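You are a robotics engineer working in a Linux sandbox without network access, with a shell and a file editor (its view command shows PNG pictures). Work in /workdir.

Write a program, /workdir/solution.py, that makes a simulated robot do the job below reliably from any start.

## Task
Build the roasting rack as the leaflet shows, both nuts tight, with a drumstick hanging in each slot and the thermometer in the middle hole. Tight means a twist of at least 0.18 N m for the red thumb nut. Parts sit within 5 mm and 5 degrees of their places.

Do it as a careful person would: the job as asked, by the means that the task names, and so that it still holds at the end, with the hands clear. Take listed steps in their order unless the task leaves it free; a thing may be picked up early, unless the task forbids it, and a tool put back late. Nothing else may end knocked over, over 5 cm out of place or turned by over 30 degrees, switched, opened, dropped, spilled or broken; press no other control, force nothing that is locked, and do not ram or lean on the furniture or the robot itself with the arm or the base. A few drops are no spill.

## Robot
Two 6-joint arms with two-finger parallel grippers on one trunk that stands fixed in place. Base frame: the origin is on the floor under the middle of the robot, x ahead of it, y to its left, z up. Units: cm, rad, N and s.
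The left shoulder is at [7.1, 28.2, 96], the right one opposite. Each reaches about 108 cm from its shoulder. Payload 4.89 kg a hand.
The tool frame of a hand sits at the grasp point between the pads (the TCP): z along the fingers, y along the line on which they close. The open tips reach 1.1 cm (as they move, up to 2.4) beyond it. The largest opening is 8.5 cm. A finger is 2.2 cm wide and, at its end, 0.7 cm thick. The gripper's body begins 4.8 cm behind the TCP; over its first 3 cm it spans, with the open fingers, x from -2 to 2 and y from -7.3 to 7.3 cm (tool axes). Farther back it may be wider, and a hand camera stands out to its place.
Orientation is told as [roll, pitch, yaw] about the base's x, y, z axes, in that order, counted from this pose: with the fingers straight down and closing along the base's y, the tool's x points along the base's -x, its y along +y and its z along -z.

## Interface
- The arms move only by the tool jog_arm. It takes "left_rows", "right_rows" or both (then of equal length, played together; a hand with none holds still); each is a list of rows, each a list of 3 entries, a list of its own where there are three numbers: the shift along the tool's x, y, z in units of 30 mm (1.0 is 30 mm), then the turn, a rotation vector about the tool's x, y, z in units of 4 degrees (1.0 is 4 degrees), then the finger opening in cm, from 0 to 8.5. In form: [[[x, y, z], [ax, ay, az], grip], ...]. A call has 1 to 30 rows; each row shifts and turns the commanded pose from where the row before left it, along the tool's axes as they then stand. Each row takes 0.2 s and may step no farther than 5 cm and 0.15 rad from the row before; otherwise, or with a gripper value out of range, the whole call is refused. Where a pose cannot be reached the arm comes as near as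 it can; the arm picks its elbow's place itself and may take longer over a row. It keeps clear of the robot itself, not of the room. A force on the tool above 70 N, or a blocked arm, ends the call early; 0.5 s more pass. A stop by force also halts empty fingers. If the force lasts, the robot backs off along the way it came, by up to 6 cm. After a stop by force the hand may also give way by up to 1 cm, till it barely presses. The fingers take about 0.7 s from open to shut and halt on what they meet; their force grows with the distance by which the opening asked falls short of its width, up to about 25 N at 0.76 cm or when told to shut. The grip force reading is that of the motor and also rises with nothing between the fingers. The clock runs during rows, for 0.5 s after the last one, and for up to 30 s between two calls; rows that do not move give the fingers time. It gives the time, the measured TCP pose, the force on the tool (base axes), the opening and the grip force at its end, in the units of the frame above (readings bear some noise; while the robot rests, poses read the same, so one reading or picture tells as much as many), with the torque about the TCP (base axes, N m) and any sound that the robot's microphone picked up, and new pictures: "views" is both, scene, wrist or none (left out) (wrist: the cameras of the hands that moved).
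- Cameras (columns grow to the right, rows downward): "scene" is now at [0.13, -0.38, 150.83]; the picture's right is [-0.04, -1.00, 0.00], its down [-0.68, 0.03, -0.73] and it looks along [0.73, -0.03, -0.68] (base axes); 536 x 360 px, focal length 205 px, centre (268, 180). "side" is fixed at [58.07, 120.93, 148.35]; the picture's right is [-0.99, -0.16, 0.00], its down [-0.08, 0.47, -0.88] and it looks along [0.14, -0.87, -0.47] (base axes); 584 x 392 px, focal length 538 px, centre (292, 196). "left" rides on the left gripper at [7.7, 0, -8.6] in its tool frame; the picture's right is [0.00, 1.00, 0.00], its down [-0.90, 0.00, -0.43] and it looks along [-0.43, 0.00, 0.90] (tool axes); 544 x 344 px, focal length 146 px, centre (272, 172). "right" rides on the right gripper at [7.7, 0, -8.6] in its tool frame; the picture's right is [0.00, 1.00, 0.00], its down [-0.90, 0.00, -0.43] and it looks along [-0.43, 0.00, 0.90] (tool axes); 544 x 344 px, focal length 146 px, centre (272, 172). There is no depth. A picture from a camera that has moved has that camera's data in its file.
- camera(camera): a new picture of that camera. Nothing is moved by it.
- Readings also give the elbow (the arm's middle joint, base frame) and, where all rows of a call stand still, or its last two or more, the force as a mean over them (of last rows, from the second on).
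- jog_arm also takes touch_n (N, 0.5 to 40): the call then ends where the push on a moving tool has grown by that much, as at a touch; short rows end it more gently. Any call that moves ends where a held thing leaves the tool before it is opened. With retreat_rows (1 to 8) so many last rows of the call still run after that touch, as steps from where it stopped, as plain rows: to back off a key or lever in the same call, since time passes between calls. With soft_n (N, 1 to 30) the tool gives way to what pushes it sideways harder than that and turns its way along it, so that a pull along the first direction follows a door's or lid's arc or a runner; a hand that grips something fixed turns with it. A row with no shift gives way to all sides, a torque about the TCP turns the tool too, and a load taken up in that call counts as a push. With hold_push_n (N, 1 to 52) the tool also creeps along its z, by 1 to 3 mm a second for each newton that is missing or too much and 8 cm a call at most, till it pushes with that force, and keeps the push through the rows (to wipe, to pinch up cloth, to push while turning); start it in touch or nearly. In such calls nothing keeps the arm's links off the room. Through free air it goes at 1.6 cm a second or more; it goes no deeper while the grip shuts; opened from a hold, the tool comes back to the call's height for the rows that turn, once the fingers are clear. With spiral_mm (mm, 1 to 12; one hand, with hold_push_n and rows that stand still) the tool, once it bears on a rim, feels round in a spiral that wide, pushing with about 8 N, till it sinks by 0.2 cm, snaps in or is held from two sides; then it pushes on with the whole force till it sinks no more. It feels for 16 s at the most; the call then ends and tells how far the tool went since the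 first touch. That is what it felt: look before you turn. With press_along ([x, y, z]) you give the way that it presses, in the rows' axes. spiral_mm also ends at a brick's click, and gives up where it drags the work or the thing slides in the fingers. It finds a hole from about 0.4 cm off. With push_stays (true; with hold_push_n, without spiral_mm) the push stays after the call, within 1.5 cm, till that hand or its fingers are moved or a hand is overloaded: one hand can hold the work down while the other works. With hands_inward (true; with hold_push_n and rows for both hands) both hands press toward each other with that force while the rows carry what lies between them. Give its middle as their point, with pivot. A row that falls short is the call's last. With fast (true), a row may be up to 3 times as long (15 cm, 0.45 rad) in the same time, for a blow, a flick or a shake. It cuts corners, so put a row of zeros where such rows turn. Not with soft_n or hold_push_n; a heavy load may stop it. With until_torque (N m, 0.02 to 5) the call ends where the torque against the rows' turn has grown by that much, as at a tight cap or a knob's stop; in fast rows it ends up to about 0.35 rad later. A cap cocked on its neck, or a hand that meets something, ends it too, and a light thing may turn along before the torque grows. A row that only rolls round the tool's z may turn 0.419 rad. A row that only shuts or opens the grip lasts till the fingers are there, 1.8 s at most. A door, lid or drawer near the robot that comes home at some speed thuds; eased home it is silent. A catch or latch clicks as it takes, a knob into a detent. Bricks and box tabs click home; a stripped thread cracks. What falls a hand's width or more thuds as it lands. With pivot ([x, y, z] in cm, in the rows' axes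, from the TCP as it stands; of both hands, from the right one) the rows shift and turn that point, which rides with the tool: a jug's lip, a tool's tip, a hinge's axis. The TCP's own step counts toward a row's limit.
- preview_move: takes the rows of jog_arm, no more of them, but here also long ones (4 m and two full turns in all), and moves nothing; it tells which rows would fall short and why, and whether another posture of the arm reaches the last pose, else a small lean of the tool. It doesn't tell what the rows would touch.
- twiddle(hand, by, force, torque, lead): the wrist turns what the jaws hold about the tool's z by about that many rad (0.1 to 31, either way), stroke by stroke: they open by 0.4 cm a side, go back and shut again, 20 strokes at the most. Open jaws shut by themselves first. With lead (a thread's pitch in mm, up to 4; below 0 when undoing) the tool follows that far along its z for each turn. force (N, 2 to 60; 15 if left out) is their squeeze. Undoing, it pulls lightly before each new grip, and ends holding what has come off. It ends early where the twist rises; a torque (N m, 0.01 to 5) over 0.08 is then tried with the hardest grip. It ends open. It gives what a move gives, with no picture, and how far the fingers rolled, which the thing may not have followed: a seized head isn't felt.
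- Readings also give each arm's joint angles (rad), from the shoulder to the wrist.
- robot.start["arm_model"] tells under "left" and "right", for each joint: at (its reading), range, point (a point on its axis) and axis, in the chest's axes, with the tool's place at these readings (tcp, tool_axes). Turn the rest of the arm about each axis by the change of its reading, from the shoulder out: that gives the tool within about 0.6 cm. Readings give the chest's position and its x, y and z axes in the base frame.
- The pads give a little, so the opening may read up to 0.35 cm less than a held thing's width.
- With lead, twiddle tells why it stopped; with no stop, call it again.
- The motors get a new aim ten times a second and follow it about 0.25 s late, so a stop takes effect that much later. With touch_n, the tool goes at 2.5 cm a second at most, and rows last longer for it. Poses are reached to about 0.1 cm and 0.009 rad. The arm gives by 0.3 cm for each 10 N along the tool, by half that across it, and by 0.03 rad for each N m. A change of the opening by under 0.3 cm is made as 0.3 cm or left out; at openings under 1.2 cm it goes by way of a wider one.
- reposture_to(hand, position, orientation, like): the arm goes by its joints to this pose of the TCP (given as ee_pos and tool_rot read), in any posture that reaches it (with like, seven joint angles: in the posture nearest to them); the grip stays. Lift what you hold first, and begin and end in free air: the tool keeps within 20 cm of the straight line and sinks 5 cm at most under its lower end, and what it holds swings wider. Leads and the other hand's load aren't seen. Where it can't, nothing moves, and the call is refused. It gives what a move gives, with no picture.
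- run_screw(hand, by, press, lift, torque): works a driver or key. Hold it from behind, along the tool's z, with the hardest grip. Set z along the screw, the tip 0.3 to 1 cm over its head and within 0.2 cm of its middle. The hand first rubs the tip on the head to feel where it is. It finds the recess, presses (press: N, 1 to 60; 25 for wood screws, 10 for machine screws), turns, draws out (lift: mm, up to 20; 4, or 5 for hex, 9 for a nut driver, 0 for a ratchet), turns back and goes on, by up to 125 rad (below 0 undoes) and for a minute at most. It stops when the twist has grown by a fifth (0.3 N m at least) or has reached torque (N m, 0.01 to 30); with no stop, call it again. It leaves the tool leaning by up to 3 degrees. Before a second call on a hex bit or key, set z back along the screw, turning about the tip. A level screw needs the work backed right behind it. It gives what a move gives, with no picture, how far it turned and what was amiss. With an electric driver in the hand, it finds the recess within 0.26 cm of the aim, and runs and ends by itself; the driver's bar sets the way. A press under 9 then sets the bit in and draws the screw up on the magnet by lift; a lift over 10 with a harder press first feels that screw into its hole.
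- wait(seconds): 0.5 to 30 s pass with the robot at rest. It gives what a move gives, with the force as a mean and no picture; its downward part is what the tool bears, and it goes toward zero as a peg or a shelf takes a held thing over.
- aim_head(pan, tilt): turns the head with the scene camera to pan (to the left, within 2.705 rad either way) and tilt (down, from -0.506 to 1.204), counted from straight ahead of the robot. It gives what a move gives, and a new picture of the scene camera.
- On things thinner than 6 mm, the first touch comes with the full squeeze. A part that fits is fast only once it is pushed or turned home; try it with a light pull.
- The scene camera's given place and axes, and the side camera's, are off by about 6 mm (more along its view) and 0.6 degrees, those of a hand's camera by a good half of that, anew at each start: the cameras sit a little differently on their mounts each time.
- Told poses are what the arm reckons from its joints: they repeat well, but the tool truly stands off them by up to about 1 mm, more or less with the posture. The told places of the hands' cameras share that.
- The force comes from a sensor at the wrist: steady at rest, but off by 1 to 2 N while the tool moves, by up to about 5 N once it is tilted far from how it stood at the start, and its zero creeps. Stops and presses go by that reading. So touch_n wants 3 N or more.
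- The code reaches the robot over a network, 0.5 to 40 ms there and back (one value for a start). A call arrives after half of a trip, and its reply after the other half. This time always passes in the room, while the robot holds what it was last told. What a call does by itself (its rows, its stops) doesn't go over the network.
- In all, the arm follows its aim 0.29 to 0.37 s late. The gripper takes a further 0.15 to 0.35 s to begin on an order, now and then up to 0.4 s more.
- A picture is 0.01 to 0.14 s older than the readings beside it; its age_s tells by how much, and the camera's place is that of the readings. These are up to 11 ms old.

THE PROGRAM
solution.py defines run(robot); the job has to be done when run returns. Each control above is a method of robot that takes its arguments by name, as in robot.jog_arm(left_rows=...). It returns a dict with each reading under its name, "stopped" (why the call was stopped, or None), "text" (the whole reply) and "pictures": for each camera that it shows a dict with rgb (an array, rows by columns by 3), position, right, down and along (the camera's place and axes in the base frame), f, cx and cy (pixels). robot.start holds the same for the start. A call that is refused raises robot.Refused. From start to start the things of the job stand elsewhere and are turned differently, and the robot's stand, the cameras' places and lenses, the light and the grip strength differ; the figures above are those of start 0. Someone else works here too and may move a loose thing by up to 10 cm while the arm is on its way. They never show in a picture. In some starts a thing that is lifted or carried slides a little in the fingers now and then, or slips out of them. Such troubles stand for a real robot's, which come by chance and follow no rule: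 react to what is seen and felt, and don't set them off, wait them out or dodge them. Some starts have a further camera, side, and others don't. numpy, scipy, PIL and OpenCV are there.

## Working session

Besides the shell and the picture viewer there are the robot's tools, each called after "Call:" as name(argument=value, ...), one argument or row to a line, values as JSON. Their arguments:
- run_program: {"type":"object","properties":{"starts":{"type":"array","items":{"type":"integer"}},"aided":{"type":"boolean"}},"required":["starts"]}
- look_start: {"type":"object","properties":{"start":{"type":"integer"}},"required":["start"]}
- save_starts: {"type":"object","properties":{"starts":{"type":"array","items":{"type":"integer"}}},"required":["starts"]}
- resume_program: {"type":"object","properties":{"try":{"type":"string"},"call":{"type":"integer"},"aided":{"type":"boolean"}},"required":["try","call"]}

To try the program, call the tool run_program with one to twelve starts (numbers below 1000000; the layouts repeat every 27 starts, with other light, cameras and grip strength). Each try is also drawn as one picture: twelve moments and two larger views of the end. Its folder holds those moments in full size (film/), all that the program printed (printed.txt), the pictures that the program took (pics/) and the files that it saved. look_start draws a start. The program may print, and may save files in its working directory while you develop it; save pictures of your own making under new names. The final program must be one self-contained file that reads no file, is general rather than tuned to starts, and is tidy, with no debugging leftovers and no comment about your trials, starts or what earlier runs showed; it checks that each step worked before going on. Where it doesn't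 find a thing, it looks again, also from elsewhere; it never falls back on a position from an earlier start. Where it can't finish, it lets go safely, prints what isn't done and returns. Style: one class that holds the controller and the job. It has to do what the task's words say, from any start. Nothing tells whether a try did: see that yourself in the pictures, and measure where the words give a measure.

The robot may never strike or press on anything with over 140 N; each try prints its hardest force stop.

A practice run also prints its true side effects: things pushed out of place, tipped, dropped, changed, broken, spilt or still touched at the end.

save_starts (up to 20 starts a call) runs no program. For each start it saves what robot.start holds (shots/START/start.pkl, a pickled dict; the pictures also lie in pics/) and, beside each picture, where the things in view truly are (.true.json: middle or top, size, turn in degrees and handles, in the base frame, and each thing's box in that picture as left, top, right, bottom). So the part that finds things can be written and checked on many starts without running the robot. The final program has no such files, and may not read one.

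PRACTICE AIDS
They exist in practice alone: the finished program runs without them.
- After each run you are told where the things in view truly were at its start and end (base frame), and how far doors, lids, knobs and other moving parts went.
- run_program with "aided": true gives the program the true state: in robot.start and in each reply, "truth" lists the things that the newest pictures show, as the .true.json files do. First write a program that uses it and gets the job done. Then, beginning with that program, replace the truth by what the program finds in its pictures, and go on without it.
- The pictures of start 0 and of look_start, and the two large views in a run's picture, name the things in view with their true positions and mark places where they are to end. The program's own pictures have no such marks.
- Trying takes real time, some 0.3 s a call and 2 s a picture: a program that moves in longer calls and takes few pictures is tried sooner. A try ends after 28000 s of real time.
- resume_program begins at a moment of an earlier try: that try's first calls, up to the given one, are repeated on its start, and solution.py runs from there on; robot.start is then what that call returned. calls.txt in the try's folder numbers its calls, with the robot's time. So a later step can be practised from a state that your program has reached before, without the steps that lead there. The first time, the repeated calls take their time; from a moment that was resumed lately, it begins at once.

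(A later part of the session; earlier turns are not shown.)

```bash
cd /workdir && cat tools/devtail.py; cat src/c_parts.py
```

```text
# ---- dev wrapper ----
import pickle, time, traceback, copy
np.set_printoptions(precision=2,suppress=True,linewidth=170)
TRUE={'post':('post',8.8),'rail':('rail',None),'nut':('nut',.8),'drumstick':('drum',0),'thermometer':('thermo',-2.75),'pan':('pan',None),'socket':('pan',None),'tray':('tray',None)}
DEV=Record(truth=[],log=[],out=[],views=[],job=None,t0=time.time(),depth=0)
def say(*a):
    DEV.out.append('%6.1f '%DEV.job.reading['time']+'  '*DEV.depth+' '.join(str(x) for x in a))
def centre_of(t):
    return at(t.pose,{'post':(0,0,8.8),'rail':(-.12,0,-.2),'nut':(0,0,.8),'thermometer':(0,0,-2.75),'pan':(.27,0,-1.8),'socket':(.27,-18.62*SIDE.get(t.name[:-7],0),-1.8),'tray':(0,0,.95)}.get(t.kind,(0,0,0)))
def versus(t,truth=None):
    truth=DEV.truth if truth is None else truth
    c=centre_of(t); s='%s sup %.2f at %s lean %.1f'%(t.name,t.support,c,lean(t.pose))
    T=[u for u in truth if t.kind in TRUE and TRUE[t.kind][0] in u['name']]
    if T:
        u=min(T,key=lambda u:norm(u['centre']-c)); s+='/%s E%s'%(u['tilt'],c-u['centre'])
    return s
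class Proxy:
    def __init__(s,r): s.r=r; s.start=r.start; s.Refused=r.Refused; s.n=0
    def __getattr__(s,k):
        def f(**a):
            r=getattr(s.r,k)(**a); s.n+=1
            if k=='twiddle': say('twiddle',r[a['hand']+'_ee_pos'],r['stopped'])
            elif k=='camera':
                new=r.get('truth') or []
                DEV.last=r['pictures'][a['camera']]; DEV.new=new
                DEV.truth=new+[u for u in DEV.truth if not any(u['name']==w['name'] and norm(np.subtract(u['centre'],w['centre']))<2.5 for w in new)]
            elif r['stopped'] and 'as much as was asked' not in r['stopped']: say('#%d'%s.n,k,'STOP',r['stopped'][:110])
            return r
        return f
_look=RackBuilder.look
def look(self,camera):
    v=_look(self,camera); v.id=len(DEV.views)
    DEV.views.append(dict(png=cv2.imencode('.png',DEV.last['rgb'])[1],free=np.packbits(v.free>0),shape=v.free.shape,f=v.f,centre=v.centre,pose=v.pose,other_arm=v.other_arm,camera=camera,truth=DEV.new,time=self.reading['time'],call=self.robot.n,told={k:x for k,x in DEV.last.items() if k!='rgb'},
        tool=self.tool(camera) if camera in SIDE else None,gap=self.gap(camera) if camera in SIDE else None))
    return v
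RackBuilder.look=look
_cal=RackBuilder.calibrate
def cal(self,hand,views):
    r=_cal(self,hand,views)
    for v in views: DEV.views[v.id]['pose']=v.pose
    return r
RackBuilder.calibrate=cal
def snap(t): return dict(name=t.name,kind=t.kind,pose=t.pose.copy(),shape=getattr(t.shape,'__name__',None),play=t.play,hinge=t.hinge,blockers=t.blockers,support=t.support)
_measure=RackBuilder.measure
def measure(self,views,*wanted,**kw):
    before=[w[0].pose.copy() for w in wanted]; r=_measure(self,views,*wanted,**kw)
    truth=[u for v in views for u in DEV.views[v.id]['truth']]
    for w,b in zip(wanted,before): say('M%d'%len(DEV.log),versus(w[0],truth),'mv %.2f'%norm(at(b)-at(w[0].pose)))
    DEV.log.append(dict(views=[v.id for v in views],before=before,after=[snap(w[0]) for w in wanted]))
    return r
RackBuilder.measure=measure
_search=RackBuilder.search
def search(self,kind,views,*a,**kw):
    t=time.time(); r=_search(self,kind,views,*a,**kw); truth=[u for v in views for u in DEV.views[v.id]['truth']]
    if kw.get('span')==1.5 or len(views)==1 and kind!='rail': return r
    if kw.get('span')!=1 or not r: say('search',kind,'%.1fs'%(time.time()-t),len(r))
    for x in r: say('S%d'%len(DEV.log),versus(x,truth))
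    DEV.log.append(dict(views=[v.id for v in views],before=[x.pose for x in r],after=[snap(x) for x in r]))
    return r
RackBuilder.search=search
_sf=RackBuilder.search_fallen
def sf(self,kind,views):
    t=time.time(); r=_sf(self,kind,views); truth=[u for v in views for u in DEV.views[v.id]['truth']]
    say('F%d fallen'%len(DEV.log),kind,'%.1fs'%(time.time()-t),len(r))
    for x in sorted(r,key=lambda x:-x.support)[:3]: say('  ',versus(x,truth))
    DEV.log.append(dict(views=[v.id for v in views],before=[x.pose for x in r],after=[snap(x) for x in r],fallen=kind,things=[dict(snap(t),lost=t.lost,seated=t.seated) for t in self.things],survey=[v.id for v in self.survey]))
    return r
RackBuilder.search_fallen=sf
def trace(name,show=lambda s,a,r:''):
    if not hasattr(RackBuilder,name): return
    f=getattr(RackBuilder,name)
    def g(self,*a,**k):
        say('#%d'%self.robot.n,name,*[x if isinstance(x,str) else x.name for x in a if isinstance(x,str) or hasattr(x,'name')]); DEV.depth+=1
        try: r=f(self,*a,**k)
        except (RuntimeError,LookupError) as e:
            if not getattr(e,'told',0):
                say('!!!',e if type(e) in (RuntimeError,LookupError) else traceback.format_exc()); e.told=1; DEV.bad=getattr(DEV,'bad',0)+1
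                if DEV.bad>25: raise Exception('dev: too many troubles')
            raise
        finally: DEV.depth-=1
        t=show(self,a,r)
        if t: say('  ->',t)
        return r
    setattr(RackBuilder,name,g)
def hs(s,h): 
    r=s.reading; return 'p %s F %s T %s gap %s/%s'%(r[h+'_ee_pos'],r[h+'_wrist_force'],r[h+'_torque'],r[h+'_finger_gap'],r[h+'_grasp_force'])
def rv(T): return np.r_[T[:3,3],np.degrees(Rotation.from_matrix(T[:3,:3]).as_rotvec())]
trace('find_pan',lambda s,a,r:versus(s.pan))
trace('calibrate',lambda s,a,r:'%s views %d pan %s'%(rv(s.mount[a[0]]),len(a[1]),at(s.pan.pose)))
trace('feel',lambda s,a,r:'%s short %s %s'%(r,at(a[1])-at(s.tool(a[0])),hs(s,a[0])))
trace('tighten',lambda s,a,r:hs(s,a[0]))
trace('force',lambda s,a,r:str(r))
_sj=RackBuilder.set_jaws
def sj(s,h,o):
    _sj(s,h,o)
    if 3.5<o<4.3 and o!=3.8: say('jaws %.2f gap %s/%s'%(o,s.gap(h),s.reading[h+'_grasp_force']))
RackBuilder.set_jaws=sj
_inst=RackBuilder.install
def inst(s,seat):
    s.call('wait',seconds=.5); DEV.snaps[seat.name]=dict(call=s.robot.n,things=[dict(name=t.name,kind=t.kind,pose=t.pose.tolist(),seated=t.seated) for t in s.things],mount={h:m.tolist() for h,m in s.mount.items()},opening=dict(s.opening))
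    return _inst(s,seat)
RackBuilder.install=inst; DEV.snaps={}
def peek(s,h,tag):
    s.robot.camera(camera=OTHER[h]); T=DEV.new or []; c=at(s.tool(h))
    d=min([u for u in T if 'drum' in u['name']],key=lambda u:abs(u['centre'][1]-c[1])+abs(u['centre'][2]-88),default=None); r=[u['centre'] for u in T if 'rail' in u['name']]
    if d and r: say('peek',tag,np.subtract(d['centre'],r[0]),'tilt',d['tilt'],'rail',r[0])
def peeked(name):
    f=getattr(RackBuilder,name)
    def g(s,h,*a,**k):
        p=s.held[h]; on=name=='nudge' or (p and p.kind=='drumstick' and lean(p.pose)<30)
        if on and name=='release': peek(s,h,'held')
        r=f(s,h,*a,**k)
        if on: peek(s,h,name)
        return r
    setattr(RackBuilder,name,g)
trace('close_on',lambda s,a,r:hs(s,a[0]))
for n in 'take_stock install take find_again put_down align release start_thread inspect find_rack nudge empty_hands'.split(): trace(n)
_ms=RackBuilder.make_up_slide
def ms(s,h,*a):
    r=_ms(s,h,*a)
    if r: say('SLID grasp',at(inv(s.held[h].grip)))
    return r
RackBuilder.make_up_slide=ms
_lr=RackBuilder.look_round
def lr(s,p): DEV.round=_lr(s,p); DEV.before=p.pose.copy(); return DEV.round
RackBuilder.look_round=lr
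def shown(s,a,r):
    DEV.log.append(dict(views=[v.id for v in DEV.round],before=[DEV.before],after=[dict(snap(a[0]),blockers=s.solids(a[0]))],identify=1))
    return 'I%d %s %s axis %s'%(len(DEV.log)-1,r,versus(a[0],[u for v in DEV.round for u in DEV.views[v.id]['truth']]),a[0].pose[:3,2])
trace('identify',shown)
def run(robot):
    DEV.job=job=RackBuilder(Proxy(robot))
    try: (globals().get('dev_main') or RackBuilder.build)(job)
    except Exception: DEV.out.append(traceback.format_exc()); print(traceback.format_exc()[-200:])
    pickle.dump(dict(snaps=DEV.snaps,views=DEV.views,log=DEV.log,things=[snap(t) for t in job.things],mount=job.mount),open('log.pkl','wb'))
    open('dev.txt','w').write('\n'.join(DEV.out)+'\n')
    print('real %.0f s, robot %.0f s, views %d'%(time.time()-DEV.t0,job.reading['time'],len(DEV.views)))
    for l in DEV.out:
        if 0: print(l[:140])


# The parts of the kit, in cm. Each outline is given in the part's own axes, with x away
# from the side marked FRONT and z up as the part stands in the finished rack.

BOARD, BOARD_THICKNESS = (18.5, 44.0), 1.4
POST_HOLES = np.array([(-12.5, 31.5, 0.4), (-12.5, 38.5, 0.4)])      # the board's stands for the parts
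PROBE_REST, RAIL_REST = np.array([-12.5, -38.5, 7.5]), np.array([14.1, 0, 1.8])
TRAY = (7.8, 10.0, 1.5)
POST_SPAN = 18.62                   # from the rack's middle to a socket
SOCKET_DEPTH = 3.2
BOARD_LEVEL = -3.6                  # the pan's origin lies between the tops of its sockets
POST_SHOULDER, POST_LENGTH = 16.5, 17.6
RAIL_THICKNESS, STUD = 0.4, 0.7     # the stud stands out of the rail by that much
RAIL_FRONT, RAIL_BACK, RAIL_END = -2.97, 2.73, 20.2
SLOTS = (-14.1, -8.46, -2.82, 2.82, 8.46, 14.1)
SLOT_END = -0.5
PROBE_HOLE = np.array([1.62, 0.0, 0.0])
NUT_RADIUS, NUT_HEIGHT, COLLAR_RADIUS, COLLAR_HEIGHT = 1.27, 1.6, 0.85, 0.6
DIAL_RADIUS, DIAL_HEIGHT, PROBE_LENGTH = 2.1, 1.3, 6.8
MEAT = ((-6.33, 0), (-6.24, 0.8), (-5.73, 1.58), (-5, 1.94), (-4, 2.09), (-2.7, 2.09), (-1.5, 2.0),
        (-0.5, 1.75), (0.5, 1.39), (1.5, 1.0), (2.8, 0.64))
BONE = ((3.0, 0.62), (4.7, 0.62))
KNUCKLE = ((4.9, 0.8), (5.02, 1.08), (5.25, 1.22), (5.6, 1.23), (6.0, 0.97), (6.3, 0.45), (6.37, 0))


def socket_outline(eye, y=0.0):
    return face(rectangle(1.46, 1.46, (0, y)), 0, 0.25, GREY)


def sockets_outline(eye):
    return np.vstack([socket_outline(eye, y) for y in (-POST_SPAN, POST_SPAN)])


def pan_outline(eye):
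    walls = prism(eye, rectangle(7.45, 20.9, (0.3, 0)), BOARD_LEVEL, -1.9, 1.5, 9, -GREY)
    return np.vstack([walls[(np.abs(walls[:, 0]) < 6) | (np.abs(walls[:, 1]) < 19)], sockets_outline(eye)[::3]])


def board_outline(eye):
    return face(rectangle(*BOARD), 0, 2.5, GREY)


def tray_outline(eye):
    return prism(eye, rectangle(*TRAY[:2]), 0, TRAY[2], 1.2, 9, -GREY)


def post_outline(eye):
    """The origin is the middle of the foot."""
    stud = cylinder(eye, 0.27, POST_SHOULDER + 0.2, POST_LENGTH, 0.25)
    return np.vstack([prism(eye, rectangle(0.7, 0.7), 0, POST_SHOULDER, 0.22, 0.7),
                      stud[stud[:, 2] > POST_SHOULDER + 0.3]])


def shaft_outline(eye):
    """The two sides of a short length of post."""
    edges = prism(eye, rectangle(0.7, 0.7), -0.3, 0.3, 9, 0.2)
    return edges[np.abs(edges[:, 5]) > 0.9]


def rail_outline(eye):
    """The origin is on the top face, midway between the holes for the studs."""
    corners = [(RAIL_FRONT, -RAIL_END), (RAIL_BACK, -RAIL_END), (RAIL_BACK, RAIL_END), (RAIL_FRONT, RAIL_END)]
    for y in SLOTS[::-1]:
        corners += [(RAIL_FRONT, y + 1.1), (RAIL_FRONT + 0.6, y + 0.7), (SLOT_END, y + 0.7),
                    (SLOT_END, y - 0.7), (RAIL_FRONT + 0.6, y - 0.7), (RAIL_FRONT, y - 1.1)]
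    rim = face(np.array(corners), 0, 0.5)
    rim = rim[(np.abs(rim[:, 4]) < 0.9) | (np.arange(len(rim)) % 2 == 0)]
    walls = rim[np.sum((eye - rim[:, :3]) * rim[:, 6:9], 1) > 0]
    walls[:, 2] = -RAIL_THICKNESS
    holes = [circle(y * Y, 0.4, 12) for y in (-POST_SPAN, POST_SPAN)] + [circle(PROBE_HOLE, 0.35, 10)]
    return np.vstack([rim, walls] + holes)


def nut_outline(eye):
    """The origin is the middle of the underside."""
    disc = cylinder(eye, NUT_RADIUS, COLLAR_HEIGHT, NUT_HEIGHT, 0.3, RED)
    collar = cylinder(eye, COLLAR_RADIUS, 0, COLLAR_HEIGHT, 0.3, RED)
    outlines = [beside(eye, disc, COLLAR_RADIUS, 0), beside(eye, collar, NUT_RADIUS, COLLAR_HEIGHT)]
    if abs(unit(eye)[2]) > 0.5:
        outlines.append(circle(Z * NUT_HEIGHT * (eye[2] > 0), 0.28, 8, -GREY))
    return np.vstack(outlines)


def drumstick_outline(eye):
    return np.vstack([lathe(eye, MEAT, 0.4, RED), lathe(eye, BONE, 0.4), lathe(eye, KNUCKLE, 0.3)])


def dial_outline(eye):
    """The origin is the middle of the dial's underside."""
    body = cylinder(eye, DIAL_RADIUS, 0, DIAL_HEIGHT, 0.35)
    if eye[2] < DIAL_HEIGHT:
        return body
    return np.vstack([body[body[:, 2] < DIAL_HEIGHT], circle(DIAL_HEIGHT * Z, DIAL_RADIUS, 36)])


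def thermometer_outline(eye):
    probe = cylinder(eye, 0.2, -PROBE_LENGTH, 0, 0.25)
    return np.vstack([dial_outline(eye), probe if eye[2] < 0 else beside(eye, probe, DIAL_RADIUS, 0)])


def dish(x, half_x, half_y, floor, height):
    walls = [box((x + s * (half_x - 0.3), 0, floor + height / 2), (0.3, half_y, height / 2)) for s in (-1, 1)]
    walls += [box((x, s * (half_y - 0.3), floor + height / 2), (half_x, 0.3, height / 2)) for s in (-1, 1)]
    return np.vstack(walls + [box((x, 0, floor), (half_x, half_y, 0.3))])


OUTLINES = {"pan": pan_outline, "socket": socket_outline, "board": board_outline, "tray": tray_outline,
            "post": post_outline, "rail": rail_outline, "nut": nut_outline, "drumstick": drumstick_outline,
            "thermometer": thermometer_outline}
SOLIDS = {
    "pan": dish(0.3, 7.5, 21, BOARD_LEVEL, 1.7),
    "socket": box((0, 0, -1.8), (1.45, 1.45, 1.75)),
    "board": np.vstack([box((0, 0, -2), BOARD + (2,)), box((0, 0, -BOARD_THICKNESS - 20), (90, 150, 20)),
                        box((BOARD[0] + 13, 0, 10), (8, 24, 15))]),          # with the table and the leaflet
    "stands": np.vstack([box(POST_HOLES.mean(0) + 1.9 * Z, (2.6, 6.8, 2.3)),
                         box(PROBE_REST - 3.8 * Z, (2.5, 2.5, 3.7)),
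                         *(box(RAIL_REST + (0, y, -1.1), (3, 0.6, 0.6)) for y in (-10.5, 10.5))]),
    "tray": dish(0, TRAY[0], TRAY[1], 0, TRAY[2]),
    "post": np.vstack([box((0, 0, 8.25), (0.7, 0.7, 8.25)), box((0, 0, 17), (0, 0, 0.35), 0.27)]),
    "rail": box((-0.12, 0, -0.2), (2.85, RAIL_END, 0.2)),
    "nut": box((0, 0, 0.8), (0.5, 0.5, 0.1), 0.7),
    "drumstick": np.vstack([box((0, 0, -3), (0, 0, 1.2), 2.1), box((0, 0, 0), radius=1.6),
                            box((0, 0, 3), (0, 0, 2), 0.7), box((0, 0, 5.5), radius=1.0)]),
    "thermometer": np.vstack([box((0, 0, 0.65), (1.3, 1.3, 0.05), 0.65), box((0, 0, -3.4), (0, 0, 3.2), 0.2)]),
}
```

Call:
run_program(
  starts=[5,115,128,132,133,134],
  aided=true,
)

```text
start 5: the program ran to its end; ended at 3027 s after 1367 calls; force stops 0; side effects: none; picture: runs/032_start5/film.png
truly, at the start (base frame, cm): rack post middle [75.5, 34.5, 84.6], turned -90.0 degrees; rack post middle [75.5, 27.5, 84.6], turned -90.0 degrees; slotted rail middle [102.1, -4.0, 77.0], turned -90.0 degrees; spiced drumstick middle [92.0, 36.0, 77.9], turned -90.0 degrees; spiced drumstick middle [92.0, 29.4, 77.9], turned -90.0 degrees; spiced drumstick middle [92.0, 22.8, 77.9], turned -90.0 degrees; spiced drumstick middle [92.0, -30.8, 77.9], turned -90.0 degrees; spiced drumstick middle [92.0, -37.4, 77.9], turned -90.0 degrees; spiced drumstick middle [92.0, -44.0, 77.9], turned -90.0 degrees; oven thermometer middle [75.5, -42.5, 80.1], turned -90.0 degrees; red thumb nut middle [104.3, -33.1, 76.2], turned -124.0 degrees; red thumb nut middle [71.4, -25.1, 76.2], turned -86.0 degrees
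truly, at the end (base frame, cm): rack post middle [89.1, 14.6, 84.6], turned -90.0 degrees; rack post middle [89.3, -22.6, 84.6], turned -92.0 degrees; slotted rail middle [89.2, -4.0, 92.5], turned -90.0 degrees; spiced drumstick middle [88.3, -1.1, 87.8], turned -114.0 degrees; spiced drumstick middle [88.4, -18.1, 87.8], turned -75.0 degrees; spiced drumstick middle [88.3, 4.7, 87.8], turned -18.0 degrees; spiced drumstick middle [88.3, -12.5, 87.8], turned -81.0 degrees; spiced drumstick middle [88.3, -6.9, 87.8], turned 76.0 degrees; spiced drumstick middle [91.2, -40.8, 77.7], turned -110.0 degrees; oven thermometer middle [91.0, -3.8, 89.9], turned -91.0 degrees; red thumb nut middle [102.0, -37.0, 76.2], turned 121.0 degrees; red thumb nut middle [89.3, -22.6, 93.5], turned -102.0 degrees
Trouble with the rail: the rail slipped out of the fingers.
Trouble with the left nut: the nut 2 slipped out of the fingers.
Trouble with the left nut: no nut can be taken to its place.
Trouble with the left nut: no nut can be taken to its place.
Trouble with the left nut: no nut can be taken to its place.
Trouble with the left nut: no nut can be taken to its place.
Trouble with the left nut: no nut can be taken to its place.
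Trouble with the left nut: no nut can be taken to its place.
GAVE UP the left nut the left nut failed again and again
Trouble with the drumstick in slot 3: the drumstick 5 slipped out of the fingers.
Trouble with the drumstick in slot 2: the drumstick 6 slipped out of the fingers.
Trouble with the drumstick in slot 4: the drumstick 4 slipped out of the fingers.
Not quite home: the drumstick in slot 4 hangs short of the slot's end.
Trouble with the drumstick in slot 5: the drumstick 1 slipped out of the fingers.
Not quite home: the drumstick in slot 5 hangs short of the slot's end.
Trouble with the drumstick in slot 6: no drumstick can be taken to its place.
Trouble with the drumstick in slot 6: no drumstick can be taken to its place.
Trouble with the drumstick in slot 6: no drumstick can be taken to its place.
Trouble with the drumstick in slot 6: no drumstick can be taken to its place.
Trouble with the drumstick in slot 6: no drumstick can be taken to its place.
Trouble with the drumstick in slot 6: no drumstick can be taken to its place.
Trouble with the drumstick in slot 6: no drumstick can be taken to its place.
GAVE UP the drumstick in slot 6 the drumstick in slot 6 failed again and again
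The rack is built.
real 4442 s, robot 3027 s, views 352

start 115: the program ran to its end; ended at 1167 s after 564 calls; force stops 0; side effects: none; picture: runs/032_start115/film.png
truly, at the start (base frame, cm): rack post middle [70.5, 34.5, 84.6], turned -90.0 degrees; rack post middle [70.5, 27.5, 84.6], turned -90.0 degrees; slotted rail middle [97.0, -4.0, 77.0], turned -90.0 degrees; spiced drumstick middle [87.0, 36.0, 77.9], turned -90.0 degrees; spiced drumstick middle [87.0, 29.4, 77.9], turned -90.0 degrees; spiced drumstick middle [87.0, 22.8, 77.9], turned -90.0 degrees; spiced drumstick middle [87.0, -30.8, 77.9], turned -90.0 degrees; spiced drumstick middle [87.0, -37.4, 77.9], turned -90.0 degrees; spiced drumstick middle [87.0, -44.0, 77.9], turned -90.0 degrees; oven thermometer middle [70.5, -42.5, 80.1], turned -90.0 degrees; red thumb nut middle [72.5, -9.8, 76.2], turned -172.0 degrees; red thumb nut middle [65.3, -18.3, 76.2], turned 44.0 degrees; ribbed meat tray middle [87.0, 29.4, 76.3], turned -90.0 degrees; white prep board middle [83.0, -4.0, 78.4], turned -90.0 degrees; drip pan middle [84.5, -4.0, 77.2], turned -90.0 degrees
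truly, at the end (base frame, cm): rack post middle [84.2, 14.6, 84.6], turned -90.0 degrees; rack post middle [84.2, -22.6, 84.6], turned -90.0 degrees; slotted rail middle [75.5, -3.8, 76.8], turned -90.0 degrees; spiced drumstick middle [87.0, 36.0, 77.9], turned -90.0 degrees; spiced drumstick middle [87.0, 29.4, 77.9], turned -90.0 degrees; spiced drumstick middle [87.0, 22.8, 77.9], turned -90.0 degrees; spiced drumstick middle [87.0, -30.8, 77.9], turned -90.0 degrees; spiced drumstick middle [87.0, -37.4, 77.9], turned -90.0 degrees; spiced drumstick middle [87.0, -44.0, 77.9], turned -90.0 degrees; oven thermometer middle [70.5, -42.5, 80.1], turned -90.0 degrees; red thumb nut middle [71.7, -9.9, 76.2], turned -169.0 degrees; red thumb nut middle [65.3, -18.3, 76.2], turned 44.0 degrees
Trouble with the post in the left socket: the post 2 does not sit in its place.
Trouble with the rail: the rail did not go in.
Trouble with the rail: the rail did not go in.
Trouble with the rail: the rail does not sit in its place.
Trouble with the rail: no rail can be taken to its place.
Trouble with the rail: no rail can be taken to its place.
Trouble with the rail: no rail can be taken to its place.
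Trouble with the rail: no rail can be taken to its place.
GAVE UP the rail the rail failed again and again
Stopped, as the rail failed again and again. Not done: the rail, the right nut, the left nut, the drumstick in slot 3, the drumstick in slot 2, the drumstick in slot 1, the drumstick in slot 4, the drumstick in slot 5, the drumstick in slot 6, the thermometer.
real 4505 s, robot 1167 s, views 150

start 128: the program ran to its end; ended at 836 s after 380 calls; force stops 0; side effects: none; picture: runs/032_start128/film.png
truly, at the start (base frame, cm): rack post middle [70.5, 34.5, 84.6], turned -90.0 degrees; rack post middle [70.5, 27.5, 84.6], turned -90.0 degrees; slotted rail middle [97.0, -4.0, 77.0], turned -90.0 degrees; spiced drumstick middle [87.0, 36.0, 77.9], turned -90.0 degrees; spiced drumstick middle [87.0, 29.4, 77.9], turned -90.0 degrees; spiced drumstick middle [87.0, 22.8, 77.9], turned -90.0 degrees; spiced drumstick middle [87.0, -30.8, 77.9], turned -90.0 degrees; spiced drumstick middle [87.0, -37.4, 77.9], turned -90.0 degrees; spiced drumstick middle [87.0, -44.0, 77.9], turned -90.0 degrees; oven thermometer middle [70.5, -42.5, 80.1], turned -90.0 degrees; red thumb nut middle [65.0, -24.6, 76.2], turned -40.0 degrees; red thumb nut middle [100.9, -28.7, 76.2], turned 55.0 degrees; ribbed meat tray middle [87.0, 29.4, 76.3], turned -90.0 degrees; white prep board middle [83.0, -4.0, 78.4], turned -90.0 degrees; drip pan middle [84.5, -4.0, 77.2], turned -90.0 degrees
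truly, at the end (base frame, cm): rack post middle [83.0, 32.9, 77.0], turned 85.0 degrees; rack post middle [84.3, -22.6, 84.6], turned -90.0 degrees; slotted rail middle [97.1, -4.0, 77.0], turned -90.0 degrees; spiced drumstick middle [87.0, 35.8, 77.9], turned -90.0 degrees; spiced drumstick middle [87.1, 29.6, 77.9], turned -88.0 degrees; spiced drumstick middle [87.0, 22.8, 77.9], turned -90.0 degrees; spiced drumstick middle [87.0, -30.8, 77.9], turned -90.0 degrees; spiced drumstick middle [87.0, -37.4, 77.9], turned -90.0 degrees; spiced drumstick middle [87.0, -44.0, 77.9], turned -90.0 degrees; oven thermometer middle [70.5, -42.5, 80.1], turned -90.0 degrees; red thumb nut middle [65.0, -24.6, 76.2], turned -40.0 degrees; red thumb nut middle [100.9, -28.7, 76.2], turned 56.0 degrees
Trouble with the post in the left socket: the post 2 slipped out of the fingers.
Trouble with the post in the left socket: no post can be taken to its place.
Trouble with the post in the left socket: no post can be taken to its place.
Trouble with the post in the left socket: no post can be taken to its place.
Trouble with the post in the left socket: no post can be taken to its place.
Trouble with the post in the left socket: no post can be taken to its place.
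Trouble with the post in the left socket: no post can be taken to its place.
GAVE UP the post in the left socket the post in the left socket failed again and again
Stopped, as the post in the left socket failed again and again. Not done: the post in the left socket, the rail, the right nut, the left nut, the drumstick in slot 3, the drumstick in slot 2, the drumstick in slot 1, the drumstick in slot 4, the drumstick in slot 5, the drumstick in slot 6, the thermometer.
real 2350 s, robot 836 s, views 113

start 132: the program ran to its end; ended at 357 s after 161 calls; force stops 0; side effects: leg post1 is still touched; picture: runs/032_start132/film.png
truly, at the start (base frame, cm): rack post middle [70.5, 39.5, 84.6], turned -90.0 degrees; rack post middle [70.5, 32.5, 84.6], turned -90.0 degrees; slotted rail middle [97.0, 1.0, 77.0], turned -90.0 degrees; spiced drumstick middle [87.0, 41.0, 77.9], turned -90.0 degrees; spiced drumstick middle [87.0, 34.4, 77.9], turned -90.0 degrees; spiced drumstick middle [87.0, 27.8, 77.9], turned -90.0 degrees; spiced drumstick middle [87.0, -25.8, 77.9], turned -90.0 degrees; spiced drumstick middle [87.0, -32.4, 77.9], turned -90.0 degrees; spiced drumstick middle [87.0, -39.0, 77.9], turned -90.0 degrees; oven thermometer middle [70.5, -37.5, 80.1], turned -90.0 degrees; red thumb nut middle [73.6, -17.7, 76.2], turned -58.0 degrees; red thumb nut middle [71.2, -8.9, 76.2], turned 17.0 degrees; ribbed meat tray middle [87.0, 34.4, 76.3], turned -90.0 degrees
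truly, at the end (base frame, cm): rack post middle [70.5, 39.5, 84.6], turned -90.0 degrees; rack post middle [18.1, 0.8, 11.0], turned -4.0 degrees; slotted rail middle [97.0, 1.0, 77.0], turned -90.0 degrees; spiced drumstick middle [87.0, 41.0, 77.9], turned -90.0 degrees; spiced drumstick middle [87.0, 34.4, 77.9], turned -90.0 degrees; spiced drumstick middle [87.0, 27.8, 77.9], turned -90.0 degrees; spiced drumstick middle [87.0, -25.8, 77.9], turned -90.0 degrees; spiced drumstick middle [87.0, -32.4, 77.9], turned -90.0 degrees; spiced drumstick middle [87.0, -39.0, 77.9], turned -90.0 degrees; oven thermometer middle [70.5, -37.5, 80.1], turned -90.0 degrees; red thumb nut middle [73.6, -17.7, 76.2], turned -58.0 degrees; red thumb nut middle [71.2, -8.9, 76.2], turned 17.0 degrees
Trouble with the post in the right socket: the post 1 slipped out of the fingers.
GAVE UP the post in the right socket the post 1 was not found again
Stopped, as the post 1 was not found again. Not done: the post in the right socket, the post in the left socket, the rail, the right nut, the left nut, the drumstick in slot 3, the drumstick in slot 2, the drumstick in slot 1, the drumstick in slot 4, the drumstick in slot 5, the drumstick in slot 6, the thermometer.
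real 1816 s, robot 357 s, views 48

start 133: the program ran to its end; ended at 216 s after 125 calls; force stops 0; side effects: leg post1 is still touched; picture: runs/032_start133/film.png
truly, at the start (base frame, cm): rack post middle [75.5, 34.5, 84.6], turned -90.0 degrees; rack post middle [75.5, 27.5, 84.6], turned -90.0 degrees; slotted rail middle [102.0, -4.0, 77.0], turned -90.0 degrees; spiced drumstick middle [92.0, 36.0, 77.9], turned -90.0 degrees; spiced drumstick middle [92.0, 29.4, 77.9], turned -90.0 degrees; spiced drumstick middle [92.0, 22.8, 77.9], turned -90.0 degrees; spiced drumstick middle [92.0, -30.8, 77.9], turned -90.0 degrees; spiced drumstick middle [92.0, -37.4, 77.9], turned -90.0 degrees; spiced drumstick middle [92.0, -44.0, 77.9], turned -90.0 degrees; oven thermometer middle [75.5, -42.5, 80.1], turned -90.0 degrees; red thumb nut middle [72.3, 0.3, 76.2], turned -29.0 degrees; red thumb nut middle [80.1, -31.7, 76.2], turned -43.0 degrees
truly, at the end (base frame, cm): rack post middle [75.5, 34.5, 84.6], turned -90.0 degrees; rack post middle [89.2, -22.6, 85.2], turned -90.0 degrees; slotted rail middle [102.0, -4.0, 77.0], turned -90.0 degrees; spiced drumstick middle [92.0, 36.0, 77.9], turned -90.0 degrees; spiced drumstick middle [92.0, 29.4, 77.9], turned -90.0 degrees; spiced drumstick middle [92.0, 22.8, 77.9], turned -90.0 degrees; spiced drumstick middle [92.0, -30.8, 77.9], turned -90.0 degrees; spiced drumstick middle [92.0, -37.4, 77.9], turned -90.0 degrees; spiced drumstick middle [92.0, -44.0, 77.9], turned -90.0 degrees; oven thermometer middle [75.5, -42.5, 80.1], turned -90.0 degrees; red thumb nut middle [72.3, 0.3, 76.2], turned -29.0 degrees; red thumb nut middle [80.1, -31.7, 76.2], turned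 -43.0 degrees; drip pan middle [89.5, -4.0, 77.2], turned -90.0 degrees; white prep board middle [88.0, -4.0, 78.4], turned -90.0 degrees; ribbed meat tray middle [92.0, -37.4, 76.3], turned -90.0 degrees; rack leaflet middle [119.5, 7.9, 87.3], turned -93.0 degrees
Trouble with the post in the right socket: the post slid down in the fingers and touched something.
Trouble with the post in the right socket: the post 1 did not go in.
^^^^^
  File "solution.py", line 1654, in g
    if DEV.bad>25: raise Exception('dev: too many troubles')
                   ^^^^^^^^^^^^^^^^^^^^^^^^^^^^^^^^^^^^^^^^^
Exception: dev: too many troubles

real 260 s, robot 216 s, views 33

start 134: the program ran to its end; ended at 2105 s after 989 calls; force stops 0; side effects: none; picture: runs/032_start134/film.png
truly, at the start (base frame, cm): rack post middle [75.5, 49.5, 84.6], turned -90.0 degrees; rack post middle [75.5, 42.5, 84.6], turned -90.0 degrees; slotted rail middle [102.0, 11.0, 77.0], turned -90.0 degrees; spiced drumstick middle [92.0, 51.0, 77.9], turned -90.0 degrees; spiced drumstick middle [92.0, 44.4, 77.9], turned -90.0 degrees; spiced drumstick middle [92.0, 37.8, 77.9], turned -90.0 degrees; spiced drumstick middle [92.0, -15.8, 77.9], turned -90.0 degrees; spiced drumstick middle [92.0, -22.4, 77.9], turned -90.0 degrees; spiced drumstick middle [92.0, -29.0, 77.9], turned -90.0 degrees; oven thermometer middle [75.5, -27.5, 80.1], turned -90.0 degrees; red thumb nut middle [77.5, 13.6, 76.2], turned -112.0 degrees; red thumb nut middle [72.1, 12.7, 76.2], turned 110.0 degrees; ribbed meat tray middle [92.0, 44.4, 76.3], turned -90.0 degrees
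truly, at the end (base frame, cm): rack post middle [89.0, 29.4, 84.6], turned -92.0 degrees; rack post middle [88.3, -7.7, 84.6], turned -93.0 degrees; slotted rail middle [88.5, 10.8, 92.5], turned -92.0 degrees; spiced drumstick middle [87.7, 19.3, 87.8], turned -101.0 degrees; spiced drumstick middle [87.6, 13.8, 87.8], turned -77.0 degrees; spiced drumstick middle [87.8, 25.0, 87.8], turned -75.0 degrees; spiced drumstick middle [87.1, -3.3, 87.8], turned -82.0 degrees; spiced drumstick middle [87.5, 8.1, 87.8], turned -137.0 degrees; spiced drumstick middle [87.3, 2.4, 87.8], turned -69.0 degrees; oven thermometer middle [84.3, 12.5, 79.8], turned -113.0 degrees; red thumb nut middle [89.0, 29.4, 93.5], turned 112.0 degrees; red thumb nut middle [88.2, -7.7, 93.5], turned 51.0 degrees
Trouble with the right nut: the nut 1 slipped out of the fingers.
Trouble with the right nut: the nut 1 slipped out of the fingers.
Trouble with the drumstick in slot 3: the drumstick 2 slipped out of the fingers.
Trouble with the thermometer: the thermometer slipped out of the fingers.
GAVE UP the thermometer the thermometer was not found again
The rack is built.
real 3386 s, robot 2105 s, views 225
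```

```bash
cd /workdir && cat tools/d.sh && grep -n -E "DROP|!!!|GAVE|fallen| I[0-9]+ |install" runs/032_start5/dev.txt | cut -c1-190 | head -120
```

```text
#!/bin/bash
# d.sh run [from-pattern] [lines]
sed -n "/${2:-install}/,\$p" /workdir/runs/$1/dev.txt | head -${3:-400} | cut -c1-170 | sed 's/  */ /g; s/\[ /[/g; s/ \]/]/g' | grep -v '#[0-9]* \(feel\|close_on\|release\|inspect\|force\|nudge\|align\)'
32: 101.8     -> I8 True nut 1 sup 0.48 at [ 71.5  -25.07  76.12] lean 0.2/0 E[ 0.1   0.03 -0.08] axis [-0. -0.  1.]
34: 119.9     -> I9 True nut 2 sup 0.43 at [104.39 -33.07  76.18] lean 0.0/0 E[ 0.09  0.03 -0.02] axis [ 0. -0.  1.]
35: 119.9 #66 install the post in the right socket
55: 192.8 #112 install the post in the left socket
63: 211.2     DROP post 2 [75.47 34.58 87.97]
75: 257.1 #162 install the rail
84: 273.1     !!! the rail slipped out of the fingers
96: 307.2     F30 fallen rail 684.7s 0
98: 358.2       -> I31 True rail sup 0.54 at [102.11  -3.98  77.01] lean 0.0/0 E[0.01 0.02 0.01] axis [-0.  0.  1.]
116: 411.4 #235 install the right nut
144: 637.5 #278 install the left nut
153: 684.2     DROP nut 2 [101.7  -33.04  81.74]
154: 688.9     !!! the nut 2 slipped out of the fingers
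158: 717.3     F47 fallen nut 11.0s 2
162: 741.9       -> I48 True nut 2 sup 0.33 at [102.07 -36.95  76.22] lean 179.9/180 E[0.07 0.05 0.02] axis [ 0. -0. -1.]
171: 823.2     F52 fallen nut 7.9s 3
176: 846.4       -> I53 True nut 2 sup 0.34 at [102.07 -36.91  76.23] lean 179.8 axis [ 0. -0. -1.]
184: 971.0     F56 fallen nut 9.2s 3
189: 994.1       -> I57 True nut 2 sup 0.32 at [102.06 -36.91  76.22] lean 179.7 axis [ 0.   -0.01 -1.  ]
193:1054.6     F59 fallen nut 8.7s 3
198:1078.3       -> I60 True nut 2 sup 0.33 at [102.05 -36.93  76.23] lean 179.7 axis [ 0. -0. -1.]
206:1201.8     F63 fallen nut 12.1s 3
211:1225.6       -> I64 True nut 2 sup 0.36 at [102.07 -36.92  76.24] lean 179.7 axis [ 0. -0. -1.]
215:1286.1     F66 fallen nut 11.4s 3
220:1309.9       -> I67 True nut 2 sup 0.34 at [102.06 -36.93  76.25] lean 179.7 axis [ 0. -0. -1.]
224:1368.9     F69 fallen nut 9.6s 3
229:1393.3       -> I70 True nut 2 sup 0.37 at [102.08 -36.91  76.21] lean 179.7 axis [ 0. -0. -1.]
230:1393.3   !!! the left nut failed again and again
232:1393.3 #590 install the drumstick in slot 3
244:1456.0     DROP drumstick 5 [ 76.48 -22.96  95.  ]
245:1460.5     !!! the drumstick 5 slipped out of the fingers
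249:1487.8     F74 fallen drumstick 29.8s 5
254:1533.8       -> I75 True drumstick 5 sup 0.42 at [ 80.45 -28.13  77.51] lean 91.4/92 E[ 0.15 -0.03  0.01] axis [ 1.   -0.09 -0.02]
285:1613.3 #699 install the drumstick in slot 2
295:1638.6     DROP drumstick 6 [ 88.34 -39.46  84.53]
296:1642.8     !!! the drumstick 6 slipped out of the fingers
300:1672.4     F89 fallen drumstick 58.9s 5
305:1719.8       -> I90 True drumstick 6 sup 0.46 at [ 91.28 -40.78  77.75] lean 96.7/97 E[0.08 0.02 0.05] axis [ 0.99 -0.02 -0.12]
334:1789.8 #795 install the drumstick in slot 1
373:1878.9 #860 install the drumstick in slot 4
383:1906.8     DROP drumstick 4 [81.74 18.49 94.13]
384:1911.0     !!! the drumstick 4 slipped out of the fingers
388:1940.2     F118 fallen drumstick 43.4s 6
393:1987.4       -> I119 True drumstick 4 sup 0.51 at [82.81 19.18 77.63] lean 86.7/87 E[ 0.01  0.08 -0.07] axis [ 0.98 -0.2   0.06]
432:2070.8 #970 install the drumstick in slot 5
442:2092.3     DROP drumstick 1 [91.34 24.43 88.8 ]
443:2096.5     !!! the drumstick 1 slipped out of the fingers
447:2124.5     F137 fallen drumstick 36.6s 7
452:2168.4       -> I138 True drumstick 1 sup 0.47 at [93.08 22.8  77.95] lean 88.8/89 E[-0.12 -0.   -0.05] axis [1.   0.03 0.02]
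491:2254.1 #1079 install the drumstick in slot 6
495:2298.2     F154 fallen drumstick 32.6s 4
500:2350.2       -> I155 True drumstick 6 sup 0.47 at [ 91.3  -40.76  77.72] lean 96.7/97 E[0.1  0.04 0.02] axis [ 0.99 -0.02 -0.12]
508:2463.2     F158 fallen drumstick 32.5s 4
513:2510.8       -> I159 True drumstick 6 sup 0.46 at [ 91.29 -40.8   77.75] lean 96.7/97 E[0.09 0.   0.05] axis [ 0.99 -0.02 -0.12]
517:2557.2     F161 fallen drumstick 39.6s 6
522:2604.9       -> I162 True drumstick 6 sup 0.46 at [ 91.29 -40.77  77.75] lean 96.7/97 E[0.09 0.03 0.05] axis [ 0.99 -0.02 -0.12]
530:2715.1     F165 fallen drumstick 37.2s 5
535:2762.8       -> I166 True drumstick 6 sup 0.48 at [ 91.29 -40.76  77.73] lean 96.7/97 E[0.09 0.04 0.03] axis [ 0.99 -0.02 -0.12]
539:2808.0     F168 fallen drumstick 34.0s 4
544:2855.7       -> I169 True drumstick 6 sup 0.47 at [ 91.3  -40.77  77.74] lean 96.7/97 E[0.1  0.03 0.04] axis [ 0.99 -0.01 -0.12]
548:2902.3     F171 fallen drumstick 31.4s 4
553:2949.9       -> I172 True drumstick 6 sup 0.47 at [ 91.28 -40.79  77.76] lean 96.7/97 E[0.08 0.01 0.06] axis [ 0.99 -0.02 -0.12]
554:2949.9   !!! the drumstick in slot 6 failed again and again
556:2949.9 #1331 install the thermometer
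```

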